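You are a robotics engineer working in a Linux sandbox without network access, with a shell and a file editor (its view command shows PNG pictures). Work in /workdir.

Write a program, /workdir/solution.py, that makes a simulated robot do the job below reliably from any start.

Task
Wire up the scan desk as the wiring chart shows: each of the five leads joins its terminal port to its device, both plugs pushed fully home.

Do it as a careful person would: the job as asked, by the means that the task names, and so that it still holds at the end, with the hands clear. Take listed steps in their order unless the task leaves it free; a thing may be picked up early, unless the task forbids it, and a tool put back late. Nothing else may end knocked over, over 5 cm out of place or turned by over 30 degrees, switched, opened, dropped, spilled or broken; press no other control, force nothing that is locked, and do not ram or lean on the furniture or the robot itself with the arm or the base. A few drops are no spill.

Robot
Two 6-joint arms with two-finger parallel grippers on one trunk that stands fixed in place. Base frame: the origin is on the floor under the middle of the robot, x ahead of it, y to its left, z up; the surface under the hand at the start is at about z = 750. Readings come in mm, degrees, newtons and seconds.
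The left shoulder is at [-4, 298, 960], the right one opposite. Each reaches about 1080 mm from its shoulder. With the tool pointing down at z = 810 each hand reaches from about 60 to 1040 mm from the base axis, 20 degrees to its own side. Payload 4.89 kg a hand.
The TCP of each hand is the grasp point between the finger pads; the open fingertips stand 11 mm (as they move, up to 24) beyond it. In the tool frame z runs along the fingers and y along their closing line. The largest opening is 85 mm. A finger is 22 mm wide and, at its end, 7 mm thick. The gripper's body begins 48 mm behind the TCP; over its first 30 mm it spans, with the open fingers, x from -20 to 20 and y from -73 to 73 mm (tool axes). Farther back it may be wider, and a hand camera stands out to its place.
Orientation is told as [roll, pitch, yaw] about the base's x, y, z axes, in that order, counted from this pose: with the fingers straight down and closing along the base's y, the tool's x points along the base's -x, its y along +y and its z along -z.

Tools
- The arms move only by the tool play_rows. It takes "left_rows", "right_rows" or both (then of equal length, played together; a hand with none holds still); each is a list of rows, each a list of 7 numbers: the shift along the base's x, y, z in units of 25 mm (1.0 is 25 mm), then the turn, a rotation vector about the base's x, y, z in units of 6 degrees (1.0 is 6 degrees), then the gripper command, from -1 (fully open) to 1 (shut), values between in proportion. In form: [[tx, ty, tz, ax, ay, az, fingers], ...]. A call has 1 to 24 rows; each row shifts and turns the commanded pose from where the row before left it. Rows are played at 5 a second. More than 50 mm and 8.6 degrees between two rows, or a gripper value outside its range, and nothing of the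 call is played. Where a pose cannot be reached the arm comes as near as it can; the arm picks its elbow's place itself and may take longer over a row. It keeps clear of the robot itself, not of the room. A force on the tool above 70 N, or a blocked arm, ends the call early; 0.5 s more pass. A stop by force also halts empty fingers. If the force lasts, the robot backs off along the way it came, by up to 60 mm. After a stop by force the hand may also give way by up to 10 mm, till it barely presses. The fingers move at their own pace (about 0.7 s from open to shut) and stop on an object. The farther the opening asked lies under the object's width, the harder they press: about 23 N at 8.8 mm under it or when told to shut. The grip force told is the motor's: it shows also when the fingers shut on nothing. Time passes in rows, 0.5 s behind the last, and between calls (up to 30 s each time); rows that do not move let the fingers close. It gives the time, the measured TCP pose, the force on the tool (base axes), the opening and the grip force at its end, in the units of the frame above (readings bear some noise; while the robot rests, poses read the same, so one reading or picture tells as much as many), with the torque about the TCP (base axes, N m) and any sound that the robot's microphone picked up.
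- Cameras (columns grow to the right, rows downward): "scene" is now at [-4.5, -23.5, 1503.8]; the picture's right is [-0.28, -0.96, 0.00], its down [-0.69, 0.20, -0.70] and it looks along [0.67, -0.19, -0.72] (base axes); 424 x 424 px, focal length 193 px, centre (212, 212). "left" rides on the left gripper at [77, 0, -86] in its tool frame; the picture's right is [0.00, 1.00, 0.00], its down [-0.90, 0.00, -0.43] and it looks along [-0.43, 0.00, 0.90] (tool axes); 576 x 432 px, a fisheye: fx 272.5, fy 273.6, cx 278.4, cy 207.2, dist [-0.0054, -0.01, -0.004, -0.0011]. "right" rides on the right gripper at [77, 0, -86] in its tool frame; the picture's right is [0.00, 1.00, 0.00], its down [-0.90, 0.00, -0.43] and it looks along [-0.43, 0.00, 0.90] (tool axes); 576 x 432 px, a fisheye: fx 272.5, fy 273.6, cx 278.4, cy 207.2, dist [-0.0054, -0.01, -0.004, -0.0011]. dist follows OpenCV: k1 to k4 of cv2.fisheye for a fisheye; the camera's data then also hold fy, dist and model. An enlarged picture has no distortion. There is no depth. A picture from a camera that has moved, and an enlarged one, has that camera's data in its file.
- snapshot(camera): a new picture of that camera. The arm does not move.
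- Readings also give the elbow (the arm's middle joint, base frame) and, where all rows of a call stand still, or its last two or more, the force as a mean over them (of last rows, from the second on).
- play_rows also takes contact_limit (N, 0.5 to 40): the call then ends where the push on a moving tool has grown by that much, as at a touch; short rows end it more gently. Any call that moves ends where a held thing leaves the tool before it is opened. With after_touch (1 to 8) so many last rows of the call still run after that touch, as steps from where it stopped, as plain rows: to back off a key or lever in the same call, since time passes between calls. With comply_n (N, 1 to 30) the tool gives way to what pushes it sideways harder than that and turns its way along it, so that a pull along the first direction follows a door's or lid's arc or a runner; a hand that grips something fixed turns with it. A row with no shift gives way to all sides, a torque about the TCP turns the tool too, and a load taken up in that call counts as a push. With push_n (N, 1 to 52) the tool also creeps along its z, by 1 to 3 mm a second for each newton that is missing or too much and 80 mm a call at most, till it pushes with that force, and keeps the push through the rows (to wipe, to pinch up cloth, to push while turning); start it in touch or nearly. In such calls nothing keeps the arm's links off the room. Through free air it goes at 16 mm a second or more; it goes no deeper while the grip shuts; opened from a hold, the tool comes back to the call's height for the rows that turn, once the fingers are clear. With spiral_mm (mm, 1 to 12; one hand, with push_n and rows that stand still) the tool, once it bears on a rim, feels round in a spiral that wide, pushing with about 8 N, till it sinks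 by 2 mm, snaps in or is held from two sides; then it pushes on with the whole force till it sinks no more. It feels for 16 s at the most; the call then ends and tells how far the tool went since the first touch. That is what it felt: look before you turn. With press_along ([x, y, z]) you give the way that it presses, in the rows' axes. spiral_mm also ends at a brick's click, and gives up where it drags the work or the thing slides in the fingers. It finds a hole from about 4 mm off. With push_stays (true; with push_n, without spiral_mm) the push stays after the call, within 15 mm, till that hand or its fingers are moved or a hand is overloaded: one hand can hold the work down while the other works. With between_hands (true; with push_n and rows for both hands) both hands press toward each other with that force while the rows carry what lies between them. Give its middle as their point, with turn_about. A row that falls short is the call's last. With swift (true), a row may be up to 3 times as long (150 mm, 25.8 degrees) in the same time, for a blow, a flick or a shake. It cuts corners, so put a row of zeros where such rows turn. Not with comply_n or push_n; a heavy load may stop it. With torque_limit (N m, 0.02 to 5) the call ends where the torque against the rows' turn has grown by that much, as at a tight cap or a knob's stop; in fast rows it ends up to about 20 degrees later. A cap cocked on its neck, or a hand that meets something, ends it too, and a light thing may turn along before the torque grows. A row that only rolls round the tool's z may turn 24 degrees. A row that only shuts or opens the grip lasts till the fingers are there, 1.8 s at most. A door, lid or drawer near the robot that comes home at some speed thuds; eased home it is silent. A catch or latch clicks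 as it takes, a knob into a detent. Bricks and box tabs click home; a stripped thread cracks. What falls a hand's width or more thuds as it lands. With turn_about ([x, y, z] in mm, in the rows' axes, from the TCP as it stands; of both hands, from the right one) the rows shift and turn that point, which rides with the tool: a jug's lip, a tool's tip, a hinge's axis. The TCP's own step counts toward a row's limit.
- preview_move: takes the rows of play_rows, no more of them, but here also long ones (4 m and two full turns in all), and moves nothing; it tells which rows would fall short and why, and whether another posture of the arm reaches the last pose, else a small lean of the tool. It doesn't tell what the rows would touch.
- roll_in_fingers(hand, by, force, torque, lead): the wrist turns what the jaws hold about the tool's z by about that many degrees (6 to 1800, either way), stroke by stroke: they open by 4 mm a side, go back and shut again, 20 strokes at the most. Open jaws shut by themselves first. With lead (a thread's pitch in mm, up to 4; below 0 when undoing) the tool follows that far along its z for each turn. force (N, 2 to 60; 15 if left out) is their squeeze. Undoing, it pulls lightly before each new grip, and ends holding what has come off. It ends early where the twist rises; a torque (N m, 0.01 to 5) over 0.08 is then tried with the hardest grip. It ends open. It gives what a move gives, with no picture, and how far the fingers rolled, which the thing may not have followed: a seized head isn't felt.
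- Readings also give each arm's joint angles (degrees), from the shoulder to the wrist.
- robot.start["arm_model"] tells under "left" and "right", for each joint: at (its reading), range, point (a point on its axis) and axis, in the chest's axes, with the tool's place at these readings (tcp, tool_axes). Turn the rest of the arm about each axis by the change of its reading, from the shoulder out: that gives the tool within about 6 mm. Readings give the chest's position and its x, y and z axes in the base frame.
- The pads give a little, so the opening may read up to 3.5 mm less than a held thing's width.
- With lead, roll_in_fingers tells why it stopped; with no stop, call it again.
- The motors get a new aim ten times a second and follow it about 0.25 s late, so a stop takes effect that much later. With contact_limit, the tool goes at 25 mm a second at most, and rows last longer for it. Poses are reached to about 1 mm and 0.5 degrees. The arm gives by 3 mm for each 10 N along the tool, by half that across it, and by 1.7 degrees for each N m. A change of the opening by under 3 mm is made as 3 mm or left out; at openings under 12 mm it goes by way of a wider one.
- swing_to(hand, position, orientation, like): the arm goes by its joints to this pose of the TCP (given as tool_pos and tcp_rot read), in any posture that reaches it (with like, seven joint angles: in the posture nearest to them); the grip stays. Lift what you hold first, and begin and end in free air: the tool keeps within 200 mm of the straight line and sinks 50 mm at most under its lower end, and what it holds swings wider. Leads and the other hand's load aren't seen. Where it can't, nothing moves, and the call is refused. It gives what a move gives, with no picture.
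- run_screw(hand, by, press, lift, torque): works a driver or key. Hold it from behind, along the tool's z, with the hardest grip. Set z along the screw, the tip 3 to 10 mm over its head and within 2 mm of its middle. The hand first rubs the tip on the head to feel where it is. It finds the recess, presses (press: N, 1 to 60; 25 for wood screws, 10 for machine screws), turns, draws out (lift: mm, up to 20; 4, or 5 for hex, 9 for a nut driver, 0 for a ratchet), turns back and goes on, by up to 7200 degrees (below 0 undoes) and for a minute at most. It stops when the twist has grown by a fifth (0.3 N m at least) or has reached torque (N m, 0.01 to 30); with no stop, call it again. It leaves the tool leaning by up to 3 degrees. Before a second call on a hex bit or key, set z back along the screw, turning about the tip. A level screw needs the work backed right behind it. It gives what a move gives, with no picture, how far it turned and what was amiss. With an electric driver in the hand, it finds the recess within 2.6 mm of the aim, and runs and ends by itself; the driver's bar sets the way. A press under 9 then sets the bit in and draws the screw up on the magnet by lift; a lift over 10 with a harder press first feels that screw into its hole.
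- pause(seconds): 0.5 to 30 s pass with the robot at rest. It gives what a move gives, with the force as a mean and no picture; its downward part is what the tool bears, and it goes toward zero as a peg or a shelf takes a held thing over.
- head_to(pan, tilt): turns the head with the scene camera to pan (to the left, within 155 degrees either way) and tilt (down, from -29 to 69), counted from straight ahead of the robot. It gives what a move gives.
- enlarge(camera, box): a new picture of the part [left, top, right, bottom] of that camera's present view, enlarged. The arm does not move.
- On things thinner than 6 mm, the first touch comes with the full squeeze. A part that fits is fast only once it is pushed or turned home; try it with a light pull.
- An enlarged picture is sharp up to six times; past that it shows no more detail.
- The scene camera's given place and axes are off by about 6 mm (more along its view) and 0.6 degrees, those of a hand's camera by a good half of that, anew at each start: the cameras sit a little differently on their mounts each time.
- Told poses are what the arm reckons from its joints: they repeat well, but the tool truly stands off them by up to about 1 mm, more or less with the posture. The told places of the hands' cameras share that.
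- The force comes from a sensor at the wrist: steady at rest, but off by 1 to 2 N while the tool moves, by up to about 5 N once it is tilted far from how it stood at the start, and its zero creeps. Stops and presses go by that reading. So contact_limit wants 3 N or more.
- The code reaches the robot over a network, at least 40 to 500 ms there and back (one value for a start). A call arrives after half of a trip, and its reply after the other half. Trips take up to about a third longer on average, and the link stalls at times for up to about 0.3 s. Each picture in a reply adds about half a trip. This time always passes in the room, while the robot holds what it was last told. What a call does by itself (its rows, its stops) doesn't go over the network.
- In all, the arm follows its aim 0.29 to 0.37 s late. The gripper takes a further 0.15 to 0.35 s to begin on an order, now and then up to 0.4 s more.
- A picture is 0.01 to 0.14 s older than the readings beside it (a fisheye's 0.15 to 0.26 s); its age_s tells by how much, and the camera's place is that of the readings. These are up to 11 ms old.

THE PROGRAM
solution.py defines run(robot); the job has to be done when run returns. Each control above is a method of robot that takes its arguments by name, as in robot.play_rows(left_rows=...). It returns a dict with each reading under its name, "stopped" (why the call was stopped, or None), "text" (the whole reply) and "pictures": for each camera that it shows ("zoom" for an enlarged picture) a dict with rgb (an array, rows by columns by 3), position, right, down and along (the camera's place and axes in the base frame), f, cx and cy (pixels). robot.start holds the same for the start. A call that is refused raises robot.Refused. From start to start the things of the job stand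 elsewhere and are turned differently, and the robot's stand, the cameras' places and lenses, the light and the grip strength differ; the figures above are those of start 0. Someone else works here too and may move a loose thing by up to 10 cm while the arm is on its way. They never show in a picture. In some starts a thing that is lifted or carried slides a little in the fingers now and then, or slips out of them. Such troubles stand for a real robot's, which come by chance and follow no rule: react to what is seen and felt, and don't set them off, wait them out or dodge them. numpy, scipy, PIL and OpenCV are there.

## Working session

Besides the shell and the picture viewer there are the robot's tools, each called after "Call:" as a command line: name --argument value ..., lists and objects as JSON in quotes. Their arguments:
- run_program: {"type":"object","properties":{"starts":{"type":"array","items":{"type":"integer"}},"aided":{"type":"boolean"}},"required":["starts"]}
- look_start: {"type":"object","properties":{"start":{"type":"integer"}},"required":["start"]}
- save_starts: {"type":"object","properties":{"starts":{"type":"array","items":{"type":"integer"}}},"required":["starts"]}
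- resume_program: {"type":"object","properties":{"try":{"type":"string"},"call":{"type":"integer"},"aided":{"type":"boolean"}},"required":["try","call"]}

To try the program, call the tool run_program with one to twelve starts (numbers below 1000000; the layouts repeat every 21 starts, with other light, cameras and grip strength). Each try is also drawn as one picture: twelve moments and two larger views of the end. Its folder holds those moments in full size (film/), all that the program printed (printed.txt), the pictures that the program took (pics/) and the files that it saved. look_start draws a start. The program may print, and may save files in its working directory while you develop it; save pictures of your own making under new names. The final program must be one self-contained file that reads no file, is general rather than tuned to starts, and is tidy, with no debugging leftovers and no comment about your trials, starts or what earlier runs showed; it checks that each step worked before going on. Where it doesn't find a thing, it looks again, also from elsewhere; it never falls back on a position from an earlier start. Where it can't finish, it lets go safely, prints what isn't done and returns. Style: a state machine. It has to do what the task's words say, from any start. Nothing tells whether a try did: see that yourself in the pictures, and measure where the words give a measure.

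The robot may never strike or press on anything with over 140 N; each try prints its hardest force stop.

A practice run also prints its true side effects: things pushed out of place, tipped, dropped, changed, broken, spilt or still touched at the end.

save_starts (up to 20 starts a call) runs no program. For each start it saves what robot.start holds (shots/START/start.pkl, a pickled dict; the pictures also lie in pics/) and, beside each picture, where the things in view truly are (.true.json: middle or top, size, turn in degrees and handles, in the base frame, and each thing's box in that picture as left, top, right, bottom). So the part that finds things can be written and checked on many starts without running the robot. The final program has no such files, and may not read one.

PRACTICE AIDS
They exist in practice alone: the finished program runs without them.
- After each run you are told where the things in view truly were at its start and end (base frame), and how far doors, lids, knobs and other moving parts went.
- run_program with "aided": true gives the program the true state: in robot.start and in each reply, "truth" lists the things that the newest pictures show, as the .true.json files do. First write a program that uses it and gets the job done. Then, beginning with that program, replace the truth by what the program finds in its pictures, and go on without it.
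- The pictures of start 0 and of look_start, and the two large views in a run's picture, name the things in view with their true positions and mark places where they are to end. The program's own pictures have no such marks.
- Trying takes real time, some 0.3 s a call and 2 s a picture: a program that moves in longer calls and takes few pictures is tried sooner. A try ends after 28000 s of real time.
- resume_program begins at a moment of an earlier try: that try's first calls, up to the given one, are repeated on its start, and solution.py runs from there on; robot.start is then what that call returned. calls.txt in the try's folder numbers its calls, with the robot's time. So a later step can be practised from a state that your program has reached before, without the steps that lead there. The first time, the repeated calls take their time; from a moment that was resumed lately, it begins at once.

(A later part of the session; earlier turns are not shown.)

```bash
cd /workdir && cat src/70_work.py && cat dev/inject.py && cat dev/build.py
```

```text
    # -- states: taking up a plug

    def harm(self, task, later):
        """How bad it is to do a task before another, whose plug may have to be moved away first, or is lifted along."""
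        if task is later:
            return 0.0
        neighbours = sum(np.linalg.norm(task.socket.place - socket.place) < 60 for socket in self.sockets)
        swept, near = (task.sweeps(task.side_of(later), later.plug.middle, margin) for margin in (45.0, 130.0))
        return swept * (neighbours ** 2 + 3 * later.lifts(task)) + (1 - swept) * 3 * task.lifts(later) + 0.1 * near

    def choose(self):
        """Pick what to do next: look at a plug that may have come loose, or take up a new one."""
        self.setbacks = 0
        sockets = [socket for socket in self.sockets if socket.failures < self.MOST_FAILURES]
        waiting = [socket for socket in sockets if not socket.filled]
        pops = sum(arm.heard.count("pop") for arm in self.arms)
        if pops > self.pops or not (waiting or self.checked):
            self.pops, self.checked = pops, True
            for socket in sockets:
                socket.home = False
        doubted = [socket for socket in sockets if socket.filled and not socket.home]
        tasks = [Task(lead, socket, plug, self.strips)
                 for lead in self.leads for socket, plug in lead.pairs() if socket in waiting and not doubted]
        if not doubted and not waiting:
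            return self.finish
        if not tasks:
            self.socket = min(doubted or waiting, key=lambda socket: np.linalg.norm(socket.place - self.arm.position))
            self.lead = self.lead_of(self.socket)
            return self.check_socket if doubted else self.search

        task = tasks[best_first(np.array([[self.harm(task, later) for later in tasks] for task in tasks]),
                                [0.3 * task.socket.failures + np.linalg.norm(task.socket.place - task.plug.place) / 1000
                                 for task in tasks])]
        swept = [other for other in tasks if other is not task and other.socket.clearings < self.MOST_CLEARINGS
                 and task.sweeps(task.side_of(other), other.plug.middle, 45.0) > 0.6]
        dbg("   lifts", [(self.sockets.index(a.socket), self.sockets.index(b.socket), round(a.lifts(b), 2)) for a in tasks for b in tasks if a.lifts(b)])  # DBG
        dbg("   choice", self.sockets.index(task.socket), [self.sockets.index(o.socket) for o in swept])  # DBG
        self.in_the_way = None
        if swept:
            farthest = max(swept, key=lambda other: abs(other.plug.middle[1] - task.plug.middle[1]))
            self.in_the_way, task = partial(task.sweeps, task.side_of(farthest), margin=55.0), farthest
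            task.socket.clearings += 1
        self.lead, self.socket, self.plug = task.lead, task.socket, task.plug
        self.shifts, self.checked = 0, False
        return self.inspect

    def inspect(self):
        """Look at the plug from two sides, and decide whether it can be taken as it lies."""
        lead, able = self.lead, self.arms_for(self.seated(self.socket))
        near = self.arms_for(Plug.lying(lead.kind, self.plug.place, 0.0))
        if not able or not near:
            lead.misses.append(self.plug.middle)
            raise Trouble("the plug or its socket is out of reach")
        self.put_to_work(next((arm for arm in near if arm in able), near[0]))
        side = self.viewing_side()

        wide = self.look_down(self.plug.middle - 15 * self.inward, self.plug.heading, 14 * side, 310, 130)
        found = self.loose_plugs(wide, lead, self.plug.middle, (320, 320))
        lead.note(found + [(0.6, plug) for plug in lead.loose if not wide.shows(plug.middle, 60) and all(
            np.linalg.norm(plug.middle - other.middle) > 40 for _, other in found)])
        dbg("   wide", wide.number, [dbg_plug(p) for _, p in found])  # DBG
        rough = next((plug for socket, plug in lead.pairs() if socket is self.socket), None)
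        if rough is None or not wide.shows(rough.middle):
            lead.misses.append(self.plug.middle)
            raise Trouble("the plug is not where it was seen")

        close = self.look_down(rough.tail, rough.heading, -18 * side, 200, 68)
        self.plug, share = fit_loose_plug([wide, close], lead, rough)
        lead.loose = [plug for plug in lead.loose if plug is not rough]
        dbg("   fit", close.number, dbg_plug(self.plug), share); dbg_truth(self.arm, lead, self.plug)  # DBG
        if share < 0.35:
            lead.misses.append(rough.middle)
            raise Trouble("what was taken for the plug doesn't have its shape")
        lead.loose.append(self.plug)
        self.clutter = Clutter([wide, close], self.plug, lead, self.leads)
        may_take = self.arm in able and not self.in_the_way and share > 0.5
        if not (may_take and self.free_hold()):
            behind = self.look_down(self.plug.at(-85 * X), self.plug.heading, -4 * side, 310, 150)
            self.clutter = Clutter([behind, wide, close], self.plug, lead, self.leads)
        self.hold = self.free_hold() if may_take else None
        return self.take if self.hold else self.shift_plug

    def free_hold(self):
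        """A working hold on the plug for which there is room, or None."""
        plug, cover = self.plug, self.clutter.cover(36)
        dbg("   cover", cover, [self.clutter.crowding(h) for h in working_holds(self.plug)], [bool(self.possible(self.arm, h.position, h.axes)) for h in working_holds(self.plug)])  # DBG
        askew = abs(plug.heading) > MOST_YAW or abs(plug.axes[2, 0]) > 0.3 or plug.breadth > plug.kind.body[1] + 2.2
        if askew or plug.on_its_side or np.any(cover > -plug.kind.body[0]):
            return None
        return next((hold for hold in working_holds(plug) if self.clutter.crowding(hold) <= 3
                     and self.possible(self.arm, hold.position, hold.axes)), None)

    def hover(self, hold, points):
        """Stop over a hold, for a last look at some points."""
        self.arm.opening = self.WORK_OPENING
        self.travel(self.arm, *hold.backed(self.HOVER), rest=2)
        return self.arm.look(points)

    def close_on(self, hold):
        """Go from over a hold into it, feeling for things in the way, and shut the fingers."""
        arm, ahead = self.arm, hold.axes[:, 2]
        arm.opening = hold.opening
        arm.move(hold.backed(self.HOVER - 4), rest=3)
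        touched = (arm.feel(hold.backed(6)[0] - arm.aim, 4.0, pace=5.0)
                   or arm.feel((9 if hold.on_cable else 6) * ahead, 3.5, pace=1.5))
        if touched:
            if (hold.position - arm.position) @ ahead > 2.0:
                raise Trouble("the fingers met something on their way down")
            arm.shift(0.6 * Z)
        elif hold.on_cable:
            arm.shift(-2 * ahead)
        arm.grip(0.0)

    def take(self):
        """Grip the plug for plugging in, and see how it sits between the fingers."""
        arm, plug = self.arm, self.plug
        view = self.hover(self.hold, plug.at(body_corners(plug.kind, -14.0)))
        now, share = fit_plug([view], self.lead, plug, ON_THE_DESK, (3.0, 1.5, 1.0))
        dbg("   hover", view.number, dbg_plug(now), share)  # DBG
        if share < 0.4 or np.linalg.norm(now.middle - plug.middle) > 3:
            raise Trouble("the plug is no longer where it was")
        self.hold.position += now.middle - plug.middle
        self.close_on(self.hold)
        # The pads have centred the plug and squared it up.
        pitch = -np.degrees(np.arcsin(plug.axes[2, 0]))
        self.held = Plug(plug.kind, plug.place, turn(0, pitch, heading_of(-arm.axes[:, 0]))).seen_from(
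            arm.position, arm.axes)
        self.held_look, self.pokes, self.socket.filled = self.held, 0, False
        self.lead.loose = [other for other in self.lead.loose if other is not plug]
        self.held_look = self.see_held(least_slip=2.0)[1]
        return self.carry

    def best_shift(self, hold, room):
        """The way to shift the plug to where it lies well, with room around it and out of other cables' way.

        Returns the hand's shift, its rotation and the plug's new pose, or None.
        """
        plug, able = self.plug, self.arms_for(self.seated(self.socket))
        lanes = [(self.lead_of(socket), socket) for socket in self.sockets
                 if socket.filled or (self.in_the_way and socket is not self.socket)]
        others = np.array([other.middle[1] for lead in self.leads for other in lead.loose if other is not plug]
                          + [socket.place[1] for socket in self.sockets if socket.filled])
        anchors = [socket.place for socket in self.lead.sockets if socket.filled]
        tether = 370 - np.linalg.norm(hold.point - plug.middle) / 2
        hooked = self.shifts > 1 and not hold.on_cable      # a cable that came along slides off if the plug goes ahead
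        # A plug on its side is tipped over, one way and next time the other, well away from the hanging cables.
        roll = 50.0 * (-1) ** (self.shifts + self.socket.failures) * (plug.on_its_side and not hold.on_cable)
        farthest = -130 if roll else max(-35, self.depth(plug.nose) - 20)
        best, choice = -np.inf, None
        for shift, angle, goal in ways_to_shift(plug, hold):
            y = goal.middle[1]
            if not (-270 < self.depth(goal.tail) and self.depth(goal.nose) < farthest
                    and self.sockets[-1].place[1] - 40 < y < self.sockets[0].place[1] + 60):
                continue
            merit = (min(room(goal.at(np.linspace(-goal.kind.body[0] - 6, 4, 6)[:, None] * X)).min(), 34.0)
                     - 0.04 * np.linalg.norm(shift) - 0.05 * abs(angle) - 0.3 * max(abs(goal.heading) - 50, 0)
                     - 0.15 * max(self.depth(goal.nose) + 75, 0) + 0.3 * hooked * min(shift @ plug.axes[:, 0], 30)
                     - 6 * np.sum((others - y) * (others - plug.middle[1]) < 0)
                     - 0.3 * sum(max(np.linalg.norm(hold.point + shift - anchor) - tether, 0) for anchor in anchors))
            if merit <= best:
                continue
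            arms = self.arms_for(goal)
            merit -= 10 * sum(within(abs(lead.beside_lane(socket, goal.middle)), 45) for lead, socket in lanes)
            merit -= 40 * self.in_the_way(goal.middle) if self.in_the_way else 0
            merit -= 50 * (self.arm not in arms) + 20 * all(arm not in able for arm in arms)
            merit -= 0.1 * abs(y - self.socket.place[1]) * (self.arm not in able)
            if merit > best and hold.on_cable:
                merit -= min(0.1 * self.clutter.crowding_along(hold, shift), 40)
            rotation = Rotation.from_rotvec(roll * goal.axes[:, 0], degrees=True).as_matrix() @ turn(0, 0, angle)
            if merit > best and all(self.possible(self.arm, *hold.moved(shift + rise * Z, rotation), mind_desk=False)
                                    for rise in (0, 55)):
                best, choice = merit, (shift, rotation, goal)
        dbg("   spot", best, choice and dbg_plug(choice[2]), "roll", roll)  # DBG
        return choice

    def plan_shift(self):
        """A hold with room that is near the plug's middle, and the way to go with it. Failures bring others up."""
        cable = trace_cable(self.clutter.views, self.lead, self.plug, 200)
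        holds = [hold for hold in moving_holds(self.plug, cable) if self.possible(self.arm, hold.position + Z, hold.axes)
                 and self.clutter.views[0].shows(hold.point, 40)]
        crowding = np.array([self.clutter.crowding(hold) for hold in holds])
        costs = crowding + [np.linalg.norm(hold.point - self.plug.middle) / 10 + 3 * hold.on_cable + (hold.floor > 0)
                            + 16 * (1 + hold.axes[2, 2]) + 10 * abs(hold.axes[2, 1]) for hold in holds]
        order = [index for index in np.argsort(costs) if crowding[index] <= 12 + 12 * self.socket.failures]
        good = sum(costs[index] < costs[order[0]] + 8 for index in order)
        room = self.clutter.room_map(cable)
        for index in (*np.roll(order[:good], -5 * self.socket.failures), *order[good:good + 10]):
            way = self.best_shift(holds[index], room)
            if way:
                dbg("   holds", len(holds), "lean", holds[index].axes[2, :2] * 60, "take", float((holds[index].point - self.plug.place) @ self.plug.axes[:, 0]), "cost", costs[index], holds[index].floor)  # DBG
                return holds[index], *way
        raise Trouble("there is no room to grip the plug or its cable")

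    def shift_plug(self):
        """Lay a plug that is hemmed in, in the way or lying badly down again where it can be taken."""
        arm, plug = self.arm, self.plug
        self.shifts += 1
        if self.shifts > self.MOST_SHIFTS:
            raise Trouble("the plug can't be laid free")
        hold, shift, rotation, goal = self.plan_shift()
        patch = grid(hold.point, hold.axes[:, 1], hold.axes[:, 0], (hold.width + 6, 10), 0.5)
        view = self.hover(hold, grid(hold.point, X, Y, (50, 50), 50))
        across = view.sample(patch, view.coloured([self.lead.colour])).mean(axis=0)
        dbg("   hover", view.number, across.sum() / 2)  # DBG
        if across.sum() < 3:
            raise Trouble("the lead is no longer where it was")
        hold.position += (across @ patch.mean(axis=0) / across.sum() - hold.point) * hold.on_cable
        self.close_on(hold)
        if not 1.0 < arm.width < hold.width + 5:
            raise Trouble(f"the fingers shut to {arm.width:.1f} mm, not on the lead")

        end, axes = replace(hold, position=arm.aim).moved(shift, rotation)
        lowering = max(hold.clearance - CABLE - 0.5, 0)
        if hold.on_cable:
            rise = 42.0 if self.clutter.crowding_along(hold, shift) > 40 else 11.0
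            dbg("   drag", self.clutter.crowding_along(hold, shift))  # DBG
            arm.drag((arm.aim - rise * hold.axes[:, 2], hold.axes), (end + rise * Z, axes))
        else:
            clear = arm.aim + 3 * Z - 35 * plug.axes[:, 0] * np.any(self.clutter.cover(40) > -plug.kind.body[0])
            arm.move((clear, hold.axes), (clear - (55 - lowering / 2) * hold.axes[:, 2], hold.axes),
                     (end + (53 - lowering / 2) * Z, axes), (end + (12 - lowering) * Z, axes), pace=16.0)
        arm.feel((end[2] + 0.5 - lowering - arm.aim[2]) * Z, 4.0)
        self.let_go()
        self.lead.loose = [goal if other is plug else other for other in self.lead.loose]
        self.plug = goal
        return self.overview if self.in_the_way else self.inspect

    # -- states: plugging in

    def tool_for(self, plug):
        """The pose of the hand that puts the held plug in this pose."""
        axes = plug.axes @ self.held.axes.T
        return plug.place - axes @ self.held.place, axes

    def lift_to(self, goal):
        """Take the held plug up, over the other leads and down to a pose."""
        arm = self.arm
        poses = [self.held.carried_to(arm.aim, arm.aim_axes), Plug(goal.kind, goal.place.copy(), goal.axes)]
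        clear = arm.aim - max(self.depth(poses[0].nose) + 3, 0) * self.inward
        for plug in poses:
            plug.place -= max(self.depth(plug.nose) + 45, 0) * self.inward
            plug.place[2] = self.socket.place[2] + 22
        arm.move((clear, arm.aim_axes), (clear + 15 * Z, arm.aim_axes), *map(self.tool_for, (*poses, goal)),
                 pace=20.0, rest=2)

    def carry(self):
        self.lift_to(self.seated(self.socket, self.STANDOFF))
        return self.aim

    def see_held(self, least_slip, also=()):
        """Look at the held plug and allow for a slip. Returns the view, and the pose that its outline gives."""
        arm, before = self.arm, self.held_look
        if abs(arm.width - before.kind.body[1]) > 1.5:
            raise Trouble(f"the fingers are {arm.width:.1f} mm apart, which is not the plug's width")
        plug = before.carried_to(arm.position, arm.axes)
        view = arm.look(np.vstack([plug.at(body_corners(plug.kind, -12.0)), *also]))
        self.held.place[1] = before.place[1] = arm.finger_middle(view)
        plug, share = fit_plug([view], self.lead, before.carried_to(arm.position, arm.axes), IN_THE_FINGERS)
        now = plug.seen_from(arm.position, arm.axes) if share > 0.35 else before
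        dbg("   held", view.number, "prior", dbg_plug(self.held.carried_to(arm.position, arm.axes)), "fit", dbg_plug(plug), share, "slip", np.linalg.norm(now.nose - before.nose), now.angle_to(before)); dbg_truth(arm, self.lead, self.held.carried_to(arm.position, arm.axes))  # DBG
        if max(np.linalg.norm(now.nose - before.nose), np.linalg.norm(now.middle - before.middle)) > least_slip:
            self.held = self.held.seen_from(before.place, before.axes).carried_to(now.place, now.axes)
            self.held_look = now
        return view, now

    def aim(self):
        """See the plug and the hole in one picture, and bring the plug's nose right before the hole."""
        arm, socket = self.arm, self.socket
        view, _ = self.see_held(least_slip=0.8, also=[socket.place + 10 * Z])
        score, hole, _ = match_socket(view, socket.place, self.inward, [socket.kind], 2.5,
                                      np.array(socket.kind.hole) + 4)
        dbg("   hole", score, hole - socket.place)  # DBG
        goal, (left, up) = self.seated(socket, 2.5), self.POKES[self.pokes]
        if score > 0.92 and np.linalg.norm(hole - socket.place) < 2.0:
            goal.place += hole - socket.place
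        goal.place += left * goal.axes[:, 1] + up * Z
        position, axes = self.tool_for(goal)
        arm.move((position - 3 * self.inward, axes), pace=6.0, rest=1)
        arm.move((position, axes), rest=1)
        dbg("   off", self.held.carried_to(arm.position, arm.axes).nose - goal.nose, "poke", self.pokes)  # DBG
        return self.press

    def push(self):
        """Push toward the sockets in small steps, giving way sideways, until it gets hard; then ease off.

        The plate around a hole stops a plug dead, while in the hole it goes on against growing resistance.
        Returns whether it is in the hole, and whether it snapped home.
        """
        arm, zero = self.arm, self.arm.force
        snaps, step, met, in_hole = arm.heard.count("snap"), 4.5 * self.inward, np.inf, False
        for _ in range(18):
            arm.play([(step / 2, STILL)] * 2)
            load = arm.force - zero
            force, depth = -load @ self.inward, self.depth(arm.position + arm.axes @ FINGER_CORNER)
            met = min(met, depth) if force > 3.5 else met
            in_hole, snapped = in_hole or depth > met + 1.5, arm.heard.count("snap") > snaps
            dbg("   push", self.depth(self.held.carried_to(arm.position, arm.axes).nose), force)  # DBG
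            if depth > -1.5 or force > (27 if in_hole and not snapped else 13):
                break
            sideways = load + force * self.inward
            step = 1.5 * self.inward + (sideways - np.clip(sideways, -2, 2)) / (3 * STIFFNESS)
        dbg("   pressed nose", self.held.carried_to(arm.position, arm.axes).nose - self.socket.place, in_hole, snapped)  # DBG
        arm.move((arm.aim - max(force - 3, 0) / STIFFNESS * self.inward, arm.aim_axes))
        return in_hole or snapped, snapped

    def let_go(self):
        self.held = None
        self.arm.grip(max(self.arm.width + 9, 16.0))
        self.arm.shift(-45 * self.arm.aim_axes[:, 2], pace=15.0)

    def press(self):
        """Push the plug into its socket. If it meets the plate instead, draw back and aim again."""
        arm = self.arm
        in_hole, snapped = self.push()
        if in_hole:
            self.socket.filled, self.socket.home = True, snapped
            self.let_go()
            return self.overview
        depth = self.depth(self.held.carried_to(arm.position, arm.axes).nose)
        arm.shift(-(depth + self.STANDOFF) * self.inward, pace=5.0, rest=2)
        self.pokes += 1
        if abs(depth - 1.0) > 3.2:
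            raise Trouble("the plug has slid along the fingers")
        if self.pokes == len(self.POKES):
            raise Trouble("the plug doesn't go into the hole")
        return self.aim

    def check_socket(self):
        """See whether the socket's plug is there, and fully home."""
        socket, seat = self.socket, self.seated(self.socket)
        self.put_to_work(self.arms_for(seat)[0])
        for roll in (0, 15, -15):
            view = self.look_down(seat.middle, 0.0, roll, 200, 40)
            self.plug, share = fit_plug([view], self.lead, seat, IN_A_SOCKET, (8.0, 5.0, 3.0, 1.5, 1.0))
            dbg("   seated", view.number, self.sockets.index(socket), self.plug.place - seat.place, dbg_plug(self.plug), share); dbg_truth(self.arm, self.lead, self.plug)  # DBG
            if share > 0.45:
                socket.home = self.depth(self.plug.place) > (-2.5 if socket.redone else -1.3)
                return self.choose if socket.home else self.take_again
        socket.filled = False
        socket.failures += 1
        self.lead.loose.append(Plug.lying(socket.kind, self.seated(socket, 0.0).place, seat.heading))
        return self.overview

    def take_again(self):
        """A plug that sticks out of its socket is drawn out and put in anew."""
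        self.socket.failures += 1
        self.socket.redone, self.checked = True, False
        self.hold = working_holds(self.plug)[0]
        return self.take

    # -- states: after trouble, and at the end

    def recover(self):
        """Lay back what the hand holds and get clear, then start over with the plug."""
        arm = self.arm
        if not self.leads:
            return self.survey
        if self.socket:
            self.socket.failures += 1
        if self.held and self.setbacks == 1:
            plug = self.held.carried_to(arm.position, arm.axes)
            if arm.width > 2 and plug.place[2] > DESK_Z + 20:
                plug = Plug.lying(plug.kind, self.plug.place - max(self.depth(self.plug.nose) + 20, 0) * self.inward,
                                  self.plug.heading)
                self.lift_to(Plug(plug.kind, plug.place + 15 * Z, plug.axes))
                arm.feel(-15 * Z, 4.0)
            self.lead.loose.append(Plug.lying(plug.kind, plug.place, plug.heading))
        if arm.opening == 0:
            self.let_go()
        elif arm.aim[2] < DESK_Z + 100 and self.setbacks == 1:
            arm.shift(-45 * arm.aim_axes[:, 2], pace=15.0)
        return self.overview

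    def finish(self):
        if not self.leads:
            print("Not done: the sockets and the chart could not be made out, so nothing is plugged in.")
        for lead in self.leads:
            count = sum(not socket.home for socket in lead.sockets)
            if count:
                print(f"Not done: {count} plug(s) of the lead in row {lead.row} of the chart are not seen to be home.")
        for arm in self.arms:
            self.park(arm)
        return None


def run(robot):
    Job(robot).run()
_press=Job.press
def press(self):
    i=self.sockets.index(self.socket)
    if i in (0,1,4,5,9) and not getattr(self.socket,'tested',0):
        self.socket.tested=1
        self.arm.shift((2.5+{0:7,1:5,4:7,5:8,9:8}[i])*self.inward,pace=1.5,rest=1)
        dbg('   halfway',i,self.arm.force)
        self.socket.filled,self.socket.home=True,False
        self.let_go(); return self.overview
    return _press(self)
Job.press=press
_lp=Job.loose_plugs
def loose_plugs(self,view,lead,middle,size):
    return [] if view.position[2]>1400 and lead.row in (2,4) else _lp(self,view,lead,middle,size)
Job.loose_plugs=loose_plugs
DBG_TIME=1700
import glob,sys,re
mode=sys.argv[1] if len(sys.argv)>1 else 'lib'
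s=''.join(open(f).read() for f in sorted(glob.glob('/workdir/src/*.py')))
if mode=='final':
    s=''.join(l for l in s.splitlines(True) if not l.rstrip().endswith('# DBG'))
    open('/workdir/solution.py','w').write(s)
else:
    s+='\n'+open('/workdir/dev/dbg.py').read()
    open('/workdir/dev/sol.py','w').write(s)
    if mode!='lib':
        if mode!='dev': s+='\n'+open(mode).read()
        open('/workdir/solution.py','w').write(s)
```

```bash
cd /workdir && cat src/10_head.py src/50_arm.py src/60_job.py
```

```text
"""Wire up the scan desk: read the wiring chart and push each lead's two plugs into their sockets.

Lengths are in mm, angles in degrees, forces in newtons, all in the robot's base frame.
"""
from dataclasses import dataclass, field, replace
from functools import lru_cache, partial
from itertools import product

import cv2
import numpy as np
from scipy.optimize import least_squares, linear_sum_assignment
from scipy.spatial.transform import Rotation

X, Y, Z = np.eye(3)
STILL = np.zeros(3)
DESK_Z = 750.0
LEAD_COUNT = 5
SOCKET_RISE = 44.0      # of a socket's middle over the desk; a first guess, measured later
LABEL_RISE = 15.0       # of a label's middle over its socket
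BEZEL = (26.0, 18.0)
DEVICE_RISE = 155.0     # nothing near the devices' fronts is taller
BOOT = 10.0             # length of the sleeve between a plug and its cable
CABLE = 4.0

STIFFNESS = 3.3         # of an arm, N to a millimetre
FINGER_TIP = 24.3       # beyond the TCP, with the fingers nearly shut
FINGER_CORNER = np.array([-11.0, 0.0, FINGER_TIP])      # the fingertips' corner on the side away from the camera
TILT = 20.0             # the hand leans back so far while it holds a plug, to stay clear of the devices
HOLD_BEHIND = 22.2      # the TCP is then so far behind the front of the plug's body
HOLD_RISE = 27.5        # and so far over its underside
MOST_YAW = 125.0        # of a hand, either way

# How far a plug may be from where it is expected: along its own three axes, and about them.
ON_THE_DESK = np.array([2.0, 2.0, 0.05, 0.1, 0.1, 3.0])
PROPPED_UP = np.array([8.0, 8.0, 1.5, 3.0, 4.0, 15.0])
DANGLING = np.array([8.0, 8.0, 8.0, 20.0, 20.0, 20.0])
IN_THE_FINGERS = np.array([0.02, 0.02, 4.0, 0.02, 6.0, 0.02])
IN_A_SOCKET = np.array([5.0, 1.0, 0.3, 0.5, 1.0, 2.0])


@dataclass(frozen=True)
class Kind:
    """A kind of plug with its socket. Sizes are (length, width, height), the hole's (width, height)."""
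    name: str
    body: tuple
    tip: tuple
    hole: tuple
    round: bool = False


KINDS = (Kind("USB", (28.0, 17.0, 10.0), (9.0, 12.0, 4.5), (13.3, 5.8)),
         Kind("LAN", (28.0, 15.0, 13.0), (12.0, 11.7, 8.0), (13.1, 9.2)),
         Kind("audio", (28.0, 11.0, 11.0), (12.0, 3.5, 3.5), (4.8, 4.8), True))


class Trouble(Exception):
    """A step did not work; the text says what was seen or felt."""


# ---------------------------------------------------------------- the arms

def enlarge(robot, camera, whole, points):
    """An enlarged picture around some points; whole is the camera's present full view."""
    pixels = whole.project(points).reshape(-1, 2)
    side = int(np.clip(np.ptp(pixels, axis=0).max(), whole.size.min() / 6, whole.size.min()))
    corner = np.clip((pixels.min(0) + pixels.max(0) - side) / 2, 0, whole.size - side).astype(int)
    box = [int(value) for value in (*corner, *(corner + side))]
    reply = robot.enlarge(camera=camera, box=box)
    Arm.robot_last = reply  # DBG
    return reply["pictures"]["zoom"]


class Arm:
    """One arm with its gripper and camera. It keeps track of the pose that it was last told."""

    FULLY_OPEN = 85.0
    # The corners of the fingers, the knuckles, the gripper's body and the camera, in the tool's axes.
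    CORNERS = np.array([[x, side * y, z] for side in (-1, 1) for x, y, z in (
        (11, 22, 24), (-11, 22, 24), (20, 52, -40), (-20, 52, -40), (-53, 25, -78), (-53, 25, -122),
        (88, 22, -78), (101, 22, -106))], float)

    def __init__(self, robot, side):
        self.robot, self.side, self.reading = robot, side, robot.start
        self.base = np.array([60.0, 420.0 if side == "left" else -420.0, 960.0])
        self.aim, self.aim_axes = self.position, self.axes
        self.opening = self.FULLY_OPEN
        self.mount = np.zeros(6)
        self.desk_colour = None
        self.heard = ""
        self.whole = View(robot.start["pictures"][side])
        self.lens = self.axes.T @ (self.whole.position - self.position)
        self.lens_axes = self.whole.axes @ self.axes

    @property
    def position(self):
        return np.array(self.reading[self.side + "_tool_pos"], float)

    @property
    def axes(self):
        return tool_axes(*self.reading[self.side + "_tcp_rot"])

    @property
    def force(self):
        return np.array(self.reading[self.side + "_wrist_force"], float)

    @property
    def width(self):
        return float(self.reading[self.side + "_width"])

    def reaches(self, position, axes):
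        """Whether the wrist, 242 mm behind the TCP, is within the span of the arm's two long links."""
        x, y, z = position - 242 * axes[:, 2] - self.base
        return np.hypot(np.sqrt(max(x * x + y * y - 134 ** 2, 0)) - 100, z) < 797

    def play(self, steps, **options):
        """Play steps of (shift, rotation vector). Returns why they were stopped, or None."""
        fingers = 1 - 2 * self.opening / self.FULLY_OPEN
        for first in range(0, len(steps), 24):
            batch = steps[first:first + 24]
            rows = [[*map(float, shift / 25), *map(float, twist / 6), float(fingers)] for shift, twist in batch]
            self.reading = self.robot.play_rows(**{self.side + "_rows": rows}, **options)
            self.heard += "".join(line for line in self.reading["text"].splitlines() if line.startswith("heard"))
            for shift, twist in batch:
                self.aim = self.aim + shift
                self.aim_axes = Rotation.from_rotvec(twist, degrees=True).as_matrix() @ self.aim_axes
            dbg_play(self, len(batch), options)  # DBG
            if self.reading["stopped"]:
                self.aim, self.aim_axes = self.position, self.axes
                return self.reading["stopped"]
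        return None

    def steps_to(self, poses, pace):
        steps, position, axes = [], self.aim, self.aim_axes
        for next_position, next_axes in poses:
            shift = next_position - position
            twist = Rotation.from_matrix(next_axes @ axes.T).as_rotvec(degrees=True)
            if twist[2] * (heading_of(-next_axes[:, 0]) - heading_of(-axes[:, 0])) < -90 ** 2:
                twist *= 1 - 360 / np.linalg.norm(twist)        # the short way round would overwind the wrist
            count = int(np.ceil(max(np.linalg.norm(shift) / pace, np.linalg.norm(twist) / 8) - 1e-3))
            steps += [(shift / count, twist / count) for _ in range(count)]
            position, axes = next_position, next_axes
        return steps

    def move(self, *poses, pace=45.0, rest=0):
        """Go through poses in free air, then stand still for some rows."""
        stopped = self.play(self.steps_to(poses, pace) + [(STILL, STILL)] * rest)
        missing = np.linalg.norm(self.position - self.aim)
        self.aim, self.aim_axes = self.position, self.axes
        if stopped:
            raise Trouble(f"the {self.side} arm was stopped: {stopped}")
        if missing > 15:
            raise Trouble(f"the {self.side} arm fell {missing:.0f} mm short of its aim")

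    def shift(self, offset, pace=45.0, rest=0):
        self.move((self.aim + offset, self.aim_axes), pace=pace, rest=rest)

    def feel(self, offset, limit, pace=3.0):
        """Go slowly until something pushes back. True if it did; the aim then stays where the hand got to."""
        start, axes = self.aim, self.aim_axes
        touched = self.play(self.steps_to([(start + offset, axes)], pace), contact_limit=limit)
        if touched:
            self.aim, self.aim_axes = start + offset * ((self.position - start) @ offset) / (offset @ offset), axes
        return bool(touched)

    def drag(self, *poses):
        """Go slowly through poses with a cable in the fingers. Where it snags, stop and give it some slack."""
        start = self.aim
        if self.play(self.steps_to(poses, 5.0), contact_limit=4.5):
            back = (start - self.aim) * [1, 1, 0]
            self.shift(back * 25 / max(np.linalg.norm(back), 25), pace=5.0)

    def grip(self, opening):
        self.opening = opening
        self.play([(STILL, STILL)] * 2)

    def viewpoint(self, target, axes, distance, lean):
        """The pose from which the camera sees a target, lean degrees from the tool's z toward the fingers."""
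        sight = axes @ [-np.sin(np.radians(lean)), 0.0, np.cos(np.radians(lean))]
        return target - distance * sight - axes @ self.lens, axes

    def look(self, points):
        """An enlarged picture that shows these points."""
        self.whole.position = self.position + self.axes @ (self.lens + self.mount[:3])
        self.whole.axes = self.lens_axes @ self.axes.T
        view = View(enlarge(self.robot, self.side, self.whole, points), self.axes).mounted(self.mount)
        view.desk_colour = self.desk_colour
        dbg_view(view)  # DBG
        return view

    def finger_middle(self, view):
        """Where a view shows the middle between the shut fingers, along the tool's y: their backs mirror each other."""
        points = grid(self.position + self.axes @ [11.0, 0.0, 12.0], *self.axes.T[1:], (self.width + 18, 16), 0.1)
        grey = cv2.GaussianBlur(np.log(view.sample(points).mean(axis=2) + 10), (0, 0), 1.5)
        edges = np.sqrt(np.abs(np.gradient(grey.mean(axis=0)))).astype(np.float32)
        scores = cv2.matchTemplate(np.pad(edges, 50, mode="edge"), edges[::-1].copy(), cv2.TM_CCOEFF_NORMED).ravel()
        dbg("   middle", (np.argmax(scores) - 50) * 0.05, scores.max())  # DBG
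        return (np.argmax(scores) - 50) * 0.05 if scores.max() > 0.6 else 0.0


# ---------------------------------------------------------------- the job

class Job:
    """The state machine. Each state is a method that returns the next state, or None at the end."""

    HEAD_POSES = ((-8, 35), (-22, 33), (8, 37))                     # (pan, tilt), one after the other
    STRIPS = (140.0, -200.0, -540.0)                                # the desk is surveyed in strips along y
    MEASURING_TURNS = ((45, 0), (22, 35), (22, -35), (8, 0))        # the tool's (tilt, yaw)
    WORK_OPENING = 50.0                                             # the fingers are then out of the camera's way
    HOVER = 60.0                                                    # back from a hold, the fingers clear all plugs
    STANDOFF = 24.0                                                 # from here the hole shows over the plug's nose
    POKES = ((0, 0), (0, 2), (0, -2), (1.6, 0), (-1.6, 0))          # (left, up) from where the hole is seen
    MOST_FAILURES = 7                                               # for one socket
    MOST_CLEARINGS = 2                                              # for one socket
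    MOST_SHIFTS = 4                                                 # of one plug, in a row
    MOST_SETBACKS = 4                                               # in a row, before a task is chosen again

    def __init__(self, robot):
        self.robot = robot
        self.arms = (Arm(robot, "left"), Arm(robot, "right"))
        self.scene = self.desk_colour = self.chart = None
        self.head_mount = np.zeros(6)
        self.strips = []                                            # the head's last views of the desk
        self.sockets, self.leads = [], []
        self.inward = X                                             # into the sockets
        self.looks = self.setbacks = self.shifts = self.pokes = self.pops = 0
        self.checked = False                                        # every plug was looked at after the last work
        # What is being worked on:
        self.arm = self.arms[1]
        self.lead = self.socket = self.plug = self.clutter = self.hold = None
        self.in_the_way = None                                      # how surely a place is in another plug's way
        self.held = None                                            # the plug in the tool's axes
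        self.held_look = None                                       # the same by its outline alone, to tell a slip by

    def run(self):
        state = self.survey
        while state:
            dbg("==", state.__name__, self.socket and self.sockets.index(self.socket))  # DBG
            if self.arm.reading["time"] > DBG_TIME and state == self.choose: state = self.finish  # DBG
            try:
                state = state()
            except (Trouble, self.robot.Refused) as trouble:
                print(f"{state.__name__}: {trouble}")
                dbg("!!", trouble)  # DBG
                self.setbacks += 1
                if state == self.finish:
                    return
                state = self.recover if self.setbacks <= self.MOST_SETBACKS else self.finish

    # -- the room

    def depth(self, points):
        """How far points lie behind the devices' fronts; negative before them."""
        return (points - self.sockets[0].place) @ self.inward

    def possible(self, arm, position, axes, mind_desk=True):
        """Whether an arm reaches a pose, with its hand clear of the devices and the desk."""
        corners = position + Arm.CORNERS @ axes.T
        depth, rise = self.depth(corners), corners[:, 2] - DESK_Z
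        return arm.reaches(position, axes) and (rise.min() > -1 or not mind_desk) and np.all(
            (depth < -3) | ((depth < 45) & (rise > DEVICE_RISE)))

    def seated(self, socket, gap=None):
        """The pose of a plug in a socket, or with its nose a gap before it."""
        back = 0.0 if gap is None else socket.kind.tip[0] + gap
        return Plug(socket.kind, socket.place - back * self.inward, turn(0, 0, heading_of(self.inward)))

    def lead_of(self, socket):
        return next(lead for lead in self.leads if socket in lead.sockets)

    def arms_for(self, plug):
        """The arms that can hold a plug in this pose, the one at work first."""
        hold = working_holds(plug)[0]
        return sorted((arm for arm in self.arms if arm.reaches(hold.position + 10 * self.inward, hold.axes)),
                      key=lambda arm: arm is not self.arm)

    # -- moving and looking

    def travel(self, arm, position, axes, rest=0):
        """Take an empty hand somewhere, over the plugs and cables."""
        height = DESK_Z + 100
        poses = [(arm.aim + max(height - arm.aim[2], 0) * Z, arm.aim_axes),
                 (position + max(height - position[2], 0) * Z, axes), (position, axes)]
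        arm.move(*poses, rest=rest)

    def park(self, arm):
        home = np.array([450.0, 480.0 if arm.side == "left" else -750.0, 1100.0])
        if np.linalg.norm(arm.aim - home) > 15:
            self.travel(arm, home, tool_axes())

    def put_to_work(self, arm):
        for other in self.arms:
            if other is not arm:
                self.park(other)
        self.arm, arm.opening = arm, self.WORK_OPENING

    def viewing_side(self):
        """The side (1 is left) from which the hand looks first; it changes after each failure."""
        return (1 if self.arm.side == "left" else -1) * (-1) ** self.socket.failures

    def look_down(self, target, heading, roll, distance, half):
        """Look at a piece of the desk from beside and behind a heading, as steeply as there is room for."""
        yaw = np.clip(heading if abs(heading) <= 90 else wrap(heading + 180), -45, 45)
        for tilt in (15, 25, 35, 45):
            for share in (1.0, 0.5, 0.0):
                pose = self.arm.viewpoint(target, tool_axes(roll, -tilt, yaw * share), distance, 5)
                if self.possible(self.arm, *pose):
                    self.travel(self.arm, *pose, rest=2)
                    return self.arm.look(grid(target, pose[1][:, 0], pose[1][:, 1], (2 * half, 2 * half), half))
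        raise Trouble("the hand can't get to a place to look from")

    def turn_head(self, attempt):
        pan, tilt = self.HEAD_POSES[attempt % len(self.HEAD_POSES)]
        self.robot.head_to(pan=pan, tilt=tilt)
        self.scene = View(self.robot.snapshot(camera="scene")["pictures"]["scene"]).mounted(self.head_mount)

    def scene_view(self, points):
        view = View(enlarge(self.robot, "scene", self.scene, points), self.scene.carrier).mounted(self.head_mount)
        view.desk_colour = self.desk_colour
        dbg_view(view)  # DBG
        return view

    def desk_views(self):
        for arm in self.arms:
            self.park(arm)
        return [self.scene_view(grid(np.array([780.0, y, DESK_Z + 20]), X, Y, (400, 400), 200))
                for y in self.STRIPS]

    def loose_plugs(self, view, lead, middle, size):
        """What find_plugs finds, without the devices and the plugs that are in their sockets."""
        taken = [view.on_plane(view.project(self.seated(socket).middle), (DESK_Z + 5) * Z, Z)
                 for socket in lead.sockets if socket.filled]
        return [(score, plug) for score, plug in find_plugs(view, lead, middle, size)
                if self.depth(plug.middle) < 5 and all(np.linalg.norm(plug.middle - place) > 25 for place in taken)]

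    # -- states: getting to know the desk

    def survey(self):
        """Find the row of sockets and the chart with the head's camera."""
        self.turn_head(self.looks)
        self.looks += 1
        views = self.desk_views()
        self.sockets = socket_row(views)
        if len(self.sockets) < 2 * LEAD_COUNT:
            raise Trouble(f"only {len(self.sockets)} sockets are seen")
        middle = np.mean([socket.place for socket in self.sockets], axis=0)
        self.desk_colour = views[1].median_colour(grid(middle - [160, 0, SOCKET_RISE], X, Y, (200, 300), 5))
        for y in (0.0, -400.0, 400.0):
            wide = self.scene_view(grid(np.array([middle[0] + 200, y, DESK_Z + 250]), Y, Z, (800, 400), 200))
            bars = chart_bars(wide)
            if bars:
                left, right = (np.mean([bar[side] for bar in bars], axis=0) for side in (0, 1))
                frame = np.array([left - 0.95 * (right - left), right + 0.95 * (right - left)])
                close = self.scene_view(wide.position + 1000 * wide.rays(frame))
                bars = chart_bars(close)
                if bars:
                    self.chart = [(bar[2], [chart_label(close, bars, row, side) for side in (0, 1)])
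                                  for row, bar in enumerate(bars)]
                    return self.measure
        raise Trouble("the wiring chart is not seen")

    def sight_sockets(self):
        """Have both hands see the sockets from several sides. Returns the shots, and the sockets' rough places."""
        places = np.array([socket.place for socket in self.sockets])
        shots, offset, doubt = [], STILL, 75.0                      # offset: from where the head's camera saw them
        for index, arm in reversed(list(enumerate(self.arms))):
            self.put_to_work(arm)
            own = max(sum(arm.reaches(place + offset - 20 * X, tool_axes(0, -TILT, 0)) for place in places), 2)
            ends = places[[0, own - 1] if arm.side == "left" else [-1, -own]]
            for count, target in enumerate(np.linspace(*ends, max(own, 6))):
                poses = (arm.viewpoint(target + offset, tool_axes(0, -tilt, yaw), 260, 22 - 0.3 * tilt)
                         for tilt, yaw in np.roll(self.MEASURING_TURNS, -count, axis=0))
                pose = next((pose for pose in poses if arm.reaches(*pose)), None)
                if pose:
                    self.travel(arm, *pose, rest=2)
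                    view = arm.look(grid(target + offset, pose[1][:, 1], Z, (260, 20), 10))
                    sightings, shift = first_sightings(view, places + offset, doubt)
                    shots.append((index, view, sightings))
                    dbg("   sight", view.number, sorted(int(i) for i, _ in sightings), shift)  # DBG
                    if len(sightings) > 1:
                        offset, doubt = offset + shift, 35.0
            arm.desk_colour = np.median([view.median_colour(grid(view.on_plane(view.size / 2, places[0], Z) - [
                70, 0, SOCKET_RISE], X, Y, (80, 200), 5)) for owner, view, _ in shots if owner == index], axis=0)
        return shots, places + offset

    def measure(self):
        """Find the sockets' exact places, kinds and labels. That also shows how the cameras sit on their mounts."""
        shots, places = self.sight_sockets()
        if not any(sightings for _, _, sightings in shots):
            raise Trouble("the hands' cameras see no socket")
        places, mounts, _ = adjust(shots, places, np.zeros((2, 6)), (20.0, 5.0, 1.5))

        inward = np.cross(places[0] - places[-1], Z) / np.linalg.norm(places[0] - places[-1])
        votes = [[] for _ in places]
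        for owner, view, sightings in shots:
            view.mounted(mounts[owner])
            sightings.clear()
            for index, place in enumerate(places):
                score, seen, kind = match_socket(view, place, inward, KINDS, 3.0)
                if score > 0.85 and view.shows(place, 14 / view.scale(place)):
                    sightings.append((index, view.project(seen)))
                    whole = view.shows(grid(place + LABEL_RISE * Z, Y, Z, (76, 16), 4)).all()
                    votes[index].append((kind, whole - view.rays(view.project(place)) @ -inward, view))
        useful = np.bincount([owner for owner, _, sightings in shots if sightings], minlength=2)
        if not all(votes) or useful.min() < 5:
            raise Trouble("the hands' cameras did not see the sockets well enough")
        places, mounts, errors = adjust(shots, places, mounts, (0.45,))
        dbg("mounts", mounts[0], mounts[1], "errors", np.sort(errors)[-3:], "x", places[:, 0], "y", places[:, 1], "z", places[:, 2])  # DBG
        if np.percentile(errors, 80) > 1.0:
            raise Trouble("the views of the sockets don't agree")

        self.inward = np.cross(places[0] - places[-1], Z) / np.linalg.norm(places[0] - places[-1])
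        for arm, mount in zip(self.arms, mounts):
            arm.mount = mount
        self.head_mount = head_mount(self.scene, [socket.place for socket in self.sockets], places)
        dbg("head", self.head_mount)  # DBG
        for socket, place, seen in zip(self.sockets, places, votes):
            kinds = [kind for kind, _, _ in seen]
            socket.place, socket.kind = place, max(KINDS, key=kinds.count)
            socket.label = socket_label(max(seen, key=lambda vote: vote[1])[2], place, self.inward)
        return self.read_chart

    def read_chart(self):
        """Match the chart's words to the sockets' labels; that tells which lead joins which two."""
        words = [word for _, pair in self.chart for word in pair]
        scores = np.array([[likeness(word, socket.label) for socket in self.sockets] for word in words])
        rows, columns = linear_sum_assignment(scores, maximize=True)
        dbg("chart", columns, scores[rows, columns] * 100, [c for c, _ in self.chart])  # DBG
        colours = [colour for colour, _ in self.chart]
        leads = []
        for row, colour in enumerate(colours):
            sockets = [self.sockets[index] for index in sorted(columns[2 * row:2 * row + 2])]
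            if sockets[0].kind is not sockets[1].kind or scores[rows, columns][2 * row:2 * row + 2].min() < 0.5:
                raise Trouble(f"row {row + 1} of the chart doesn't match the sockets")
            leads.append(Lead(row + 1, colour, colours[:row] + colours[row + 1:], sockets[0].kind, sockets))
        # Short spans go first, so that the long ones come to lie around them.
        self.leads = sorted(leads, key=lambda lead: np.linalg.norm(lead.sockets[0].place - lead.sockets[1].place))
        return self.overview

    def overview(self):
        """Find the loose plugs with the head's camera. After trouble it looks from another pose."""
        leads = [lead for lead in self.leads if lead.empty_sockets]
        if leads:
            self.turn_head(self.looks - 1 + sum(socket.failures for socket in self.sockets))
            self.strips = self.desk_views()
        for lead in leads:
            lead.note([item for view, y in zip(self.strips, self.STRIPS)
                       for item in self.loose_plugs(view, lead, np.array([760.0, y]), (400, 480))]
                      + [(0.6, plug) for plug in lead.loose])
        return self.choose

    def search(self):
        """Go along the devices with the hands' cameras, for a plug that the head's camera doesn't find."""
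        self.socket.failures += 1
        back = (70, 70, 200)[self.socket.failures % 3] * self.inward + SOCKET_RISE * Z
        targets = np.linspace(self.sockets[0].place + 50 * Y, self.sockets[-1].place, 6) - back
        for target in sorted(targets, key=lambda place: np.linalg.norm(place - self.socket.place)):
            for arm in self.arms_for(Plug.lying(self.lead.kind, target, 0.0))[:1]:
                self.put_to_work(arm)
                view = self.look_down(target, 0.0, 14 * self.viewing_side(), 310, 130)
                self.lead.note(self.loose_plugs(view, self.lead, target, (320, 320)))
                if self.lead.loose:
                    return self.choose
        return self.overview
```

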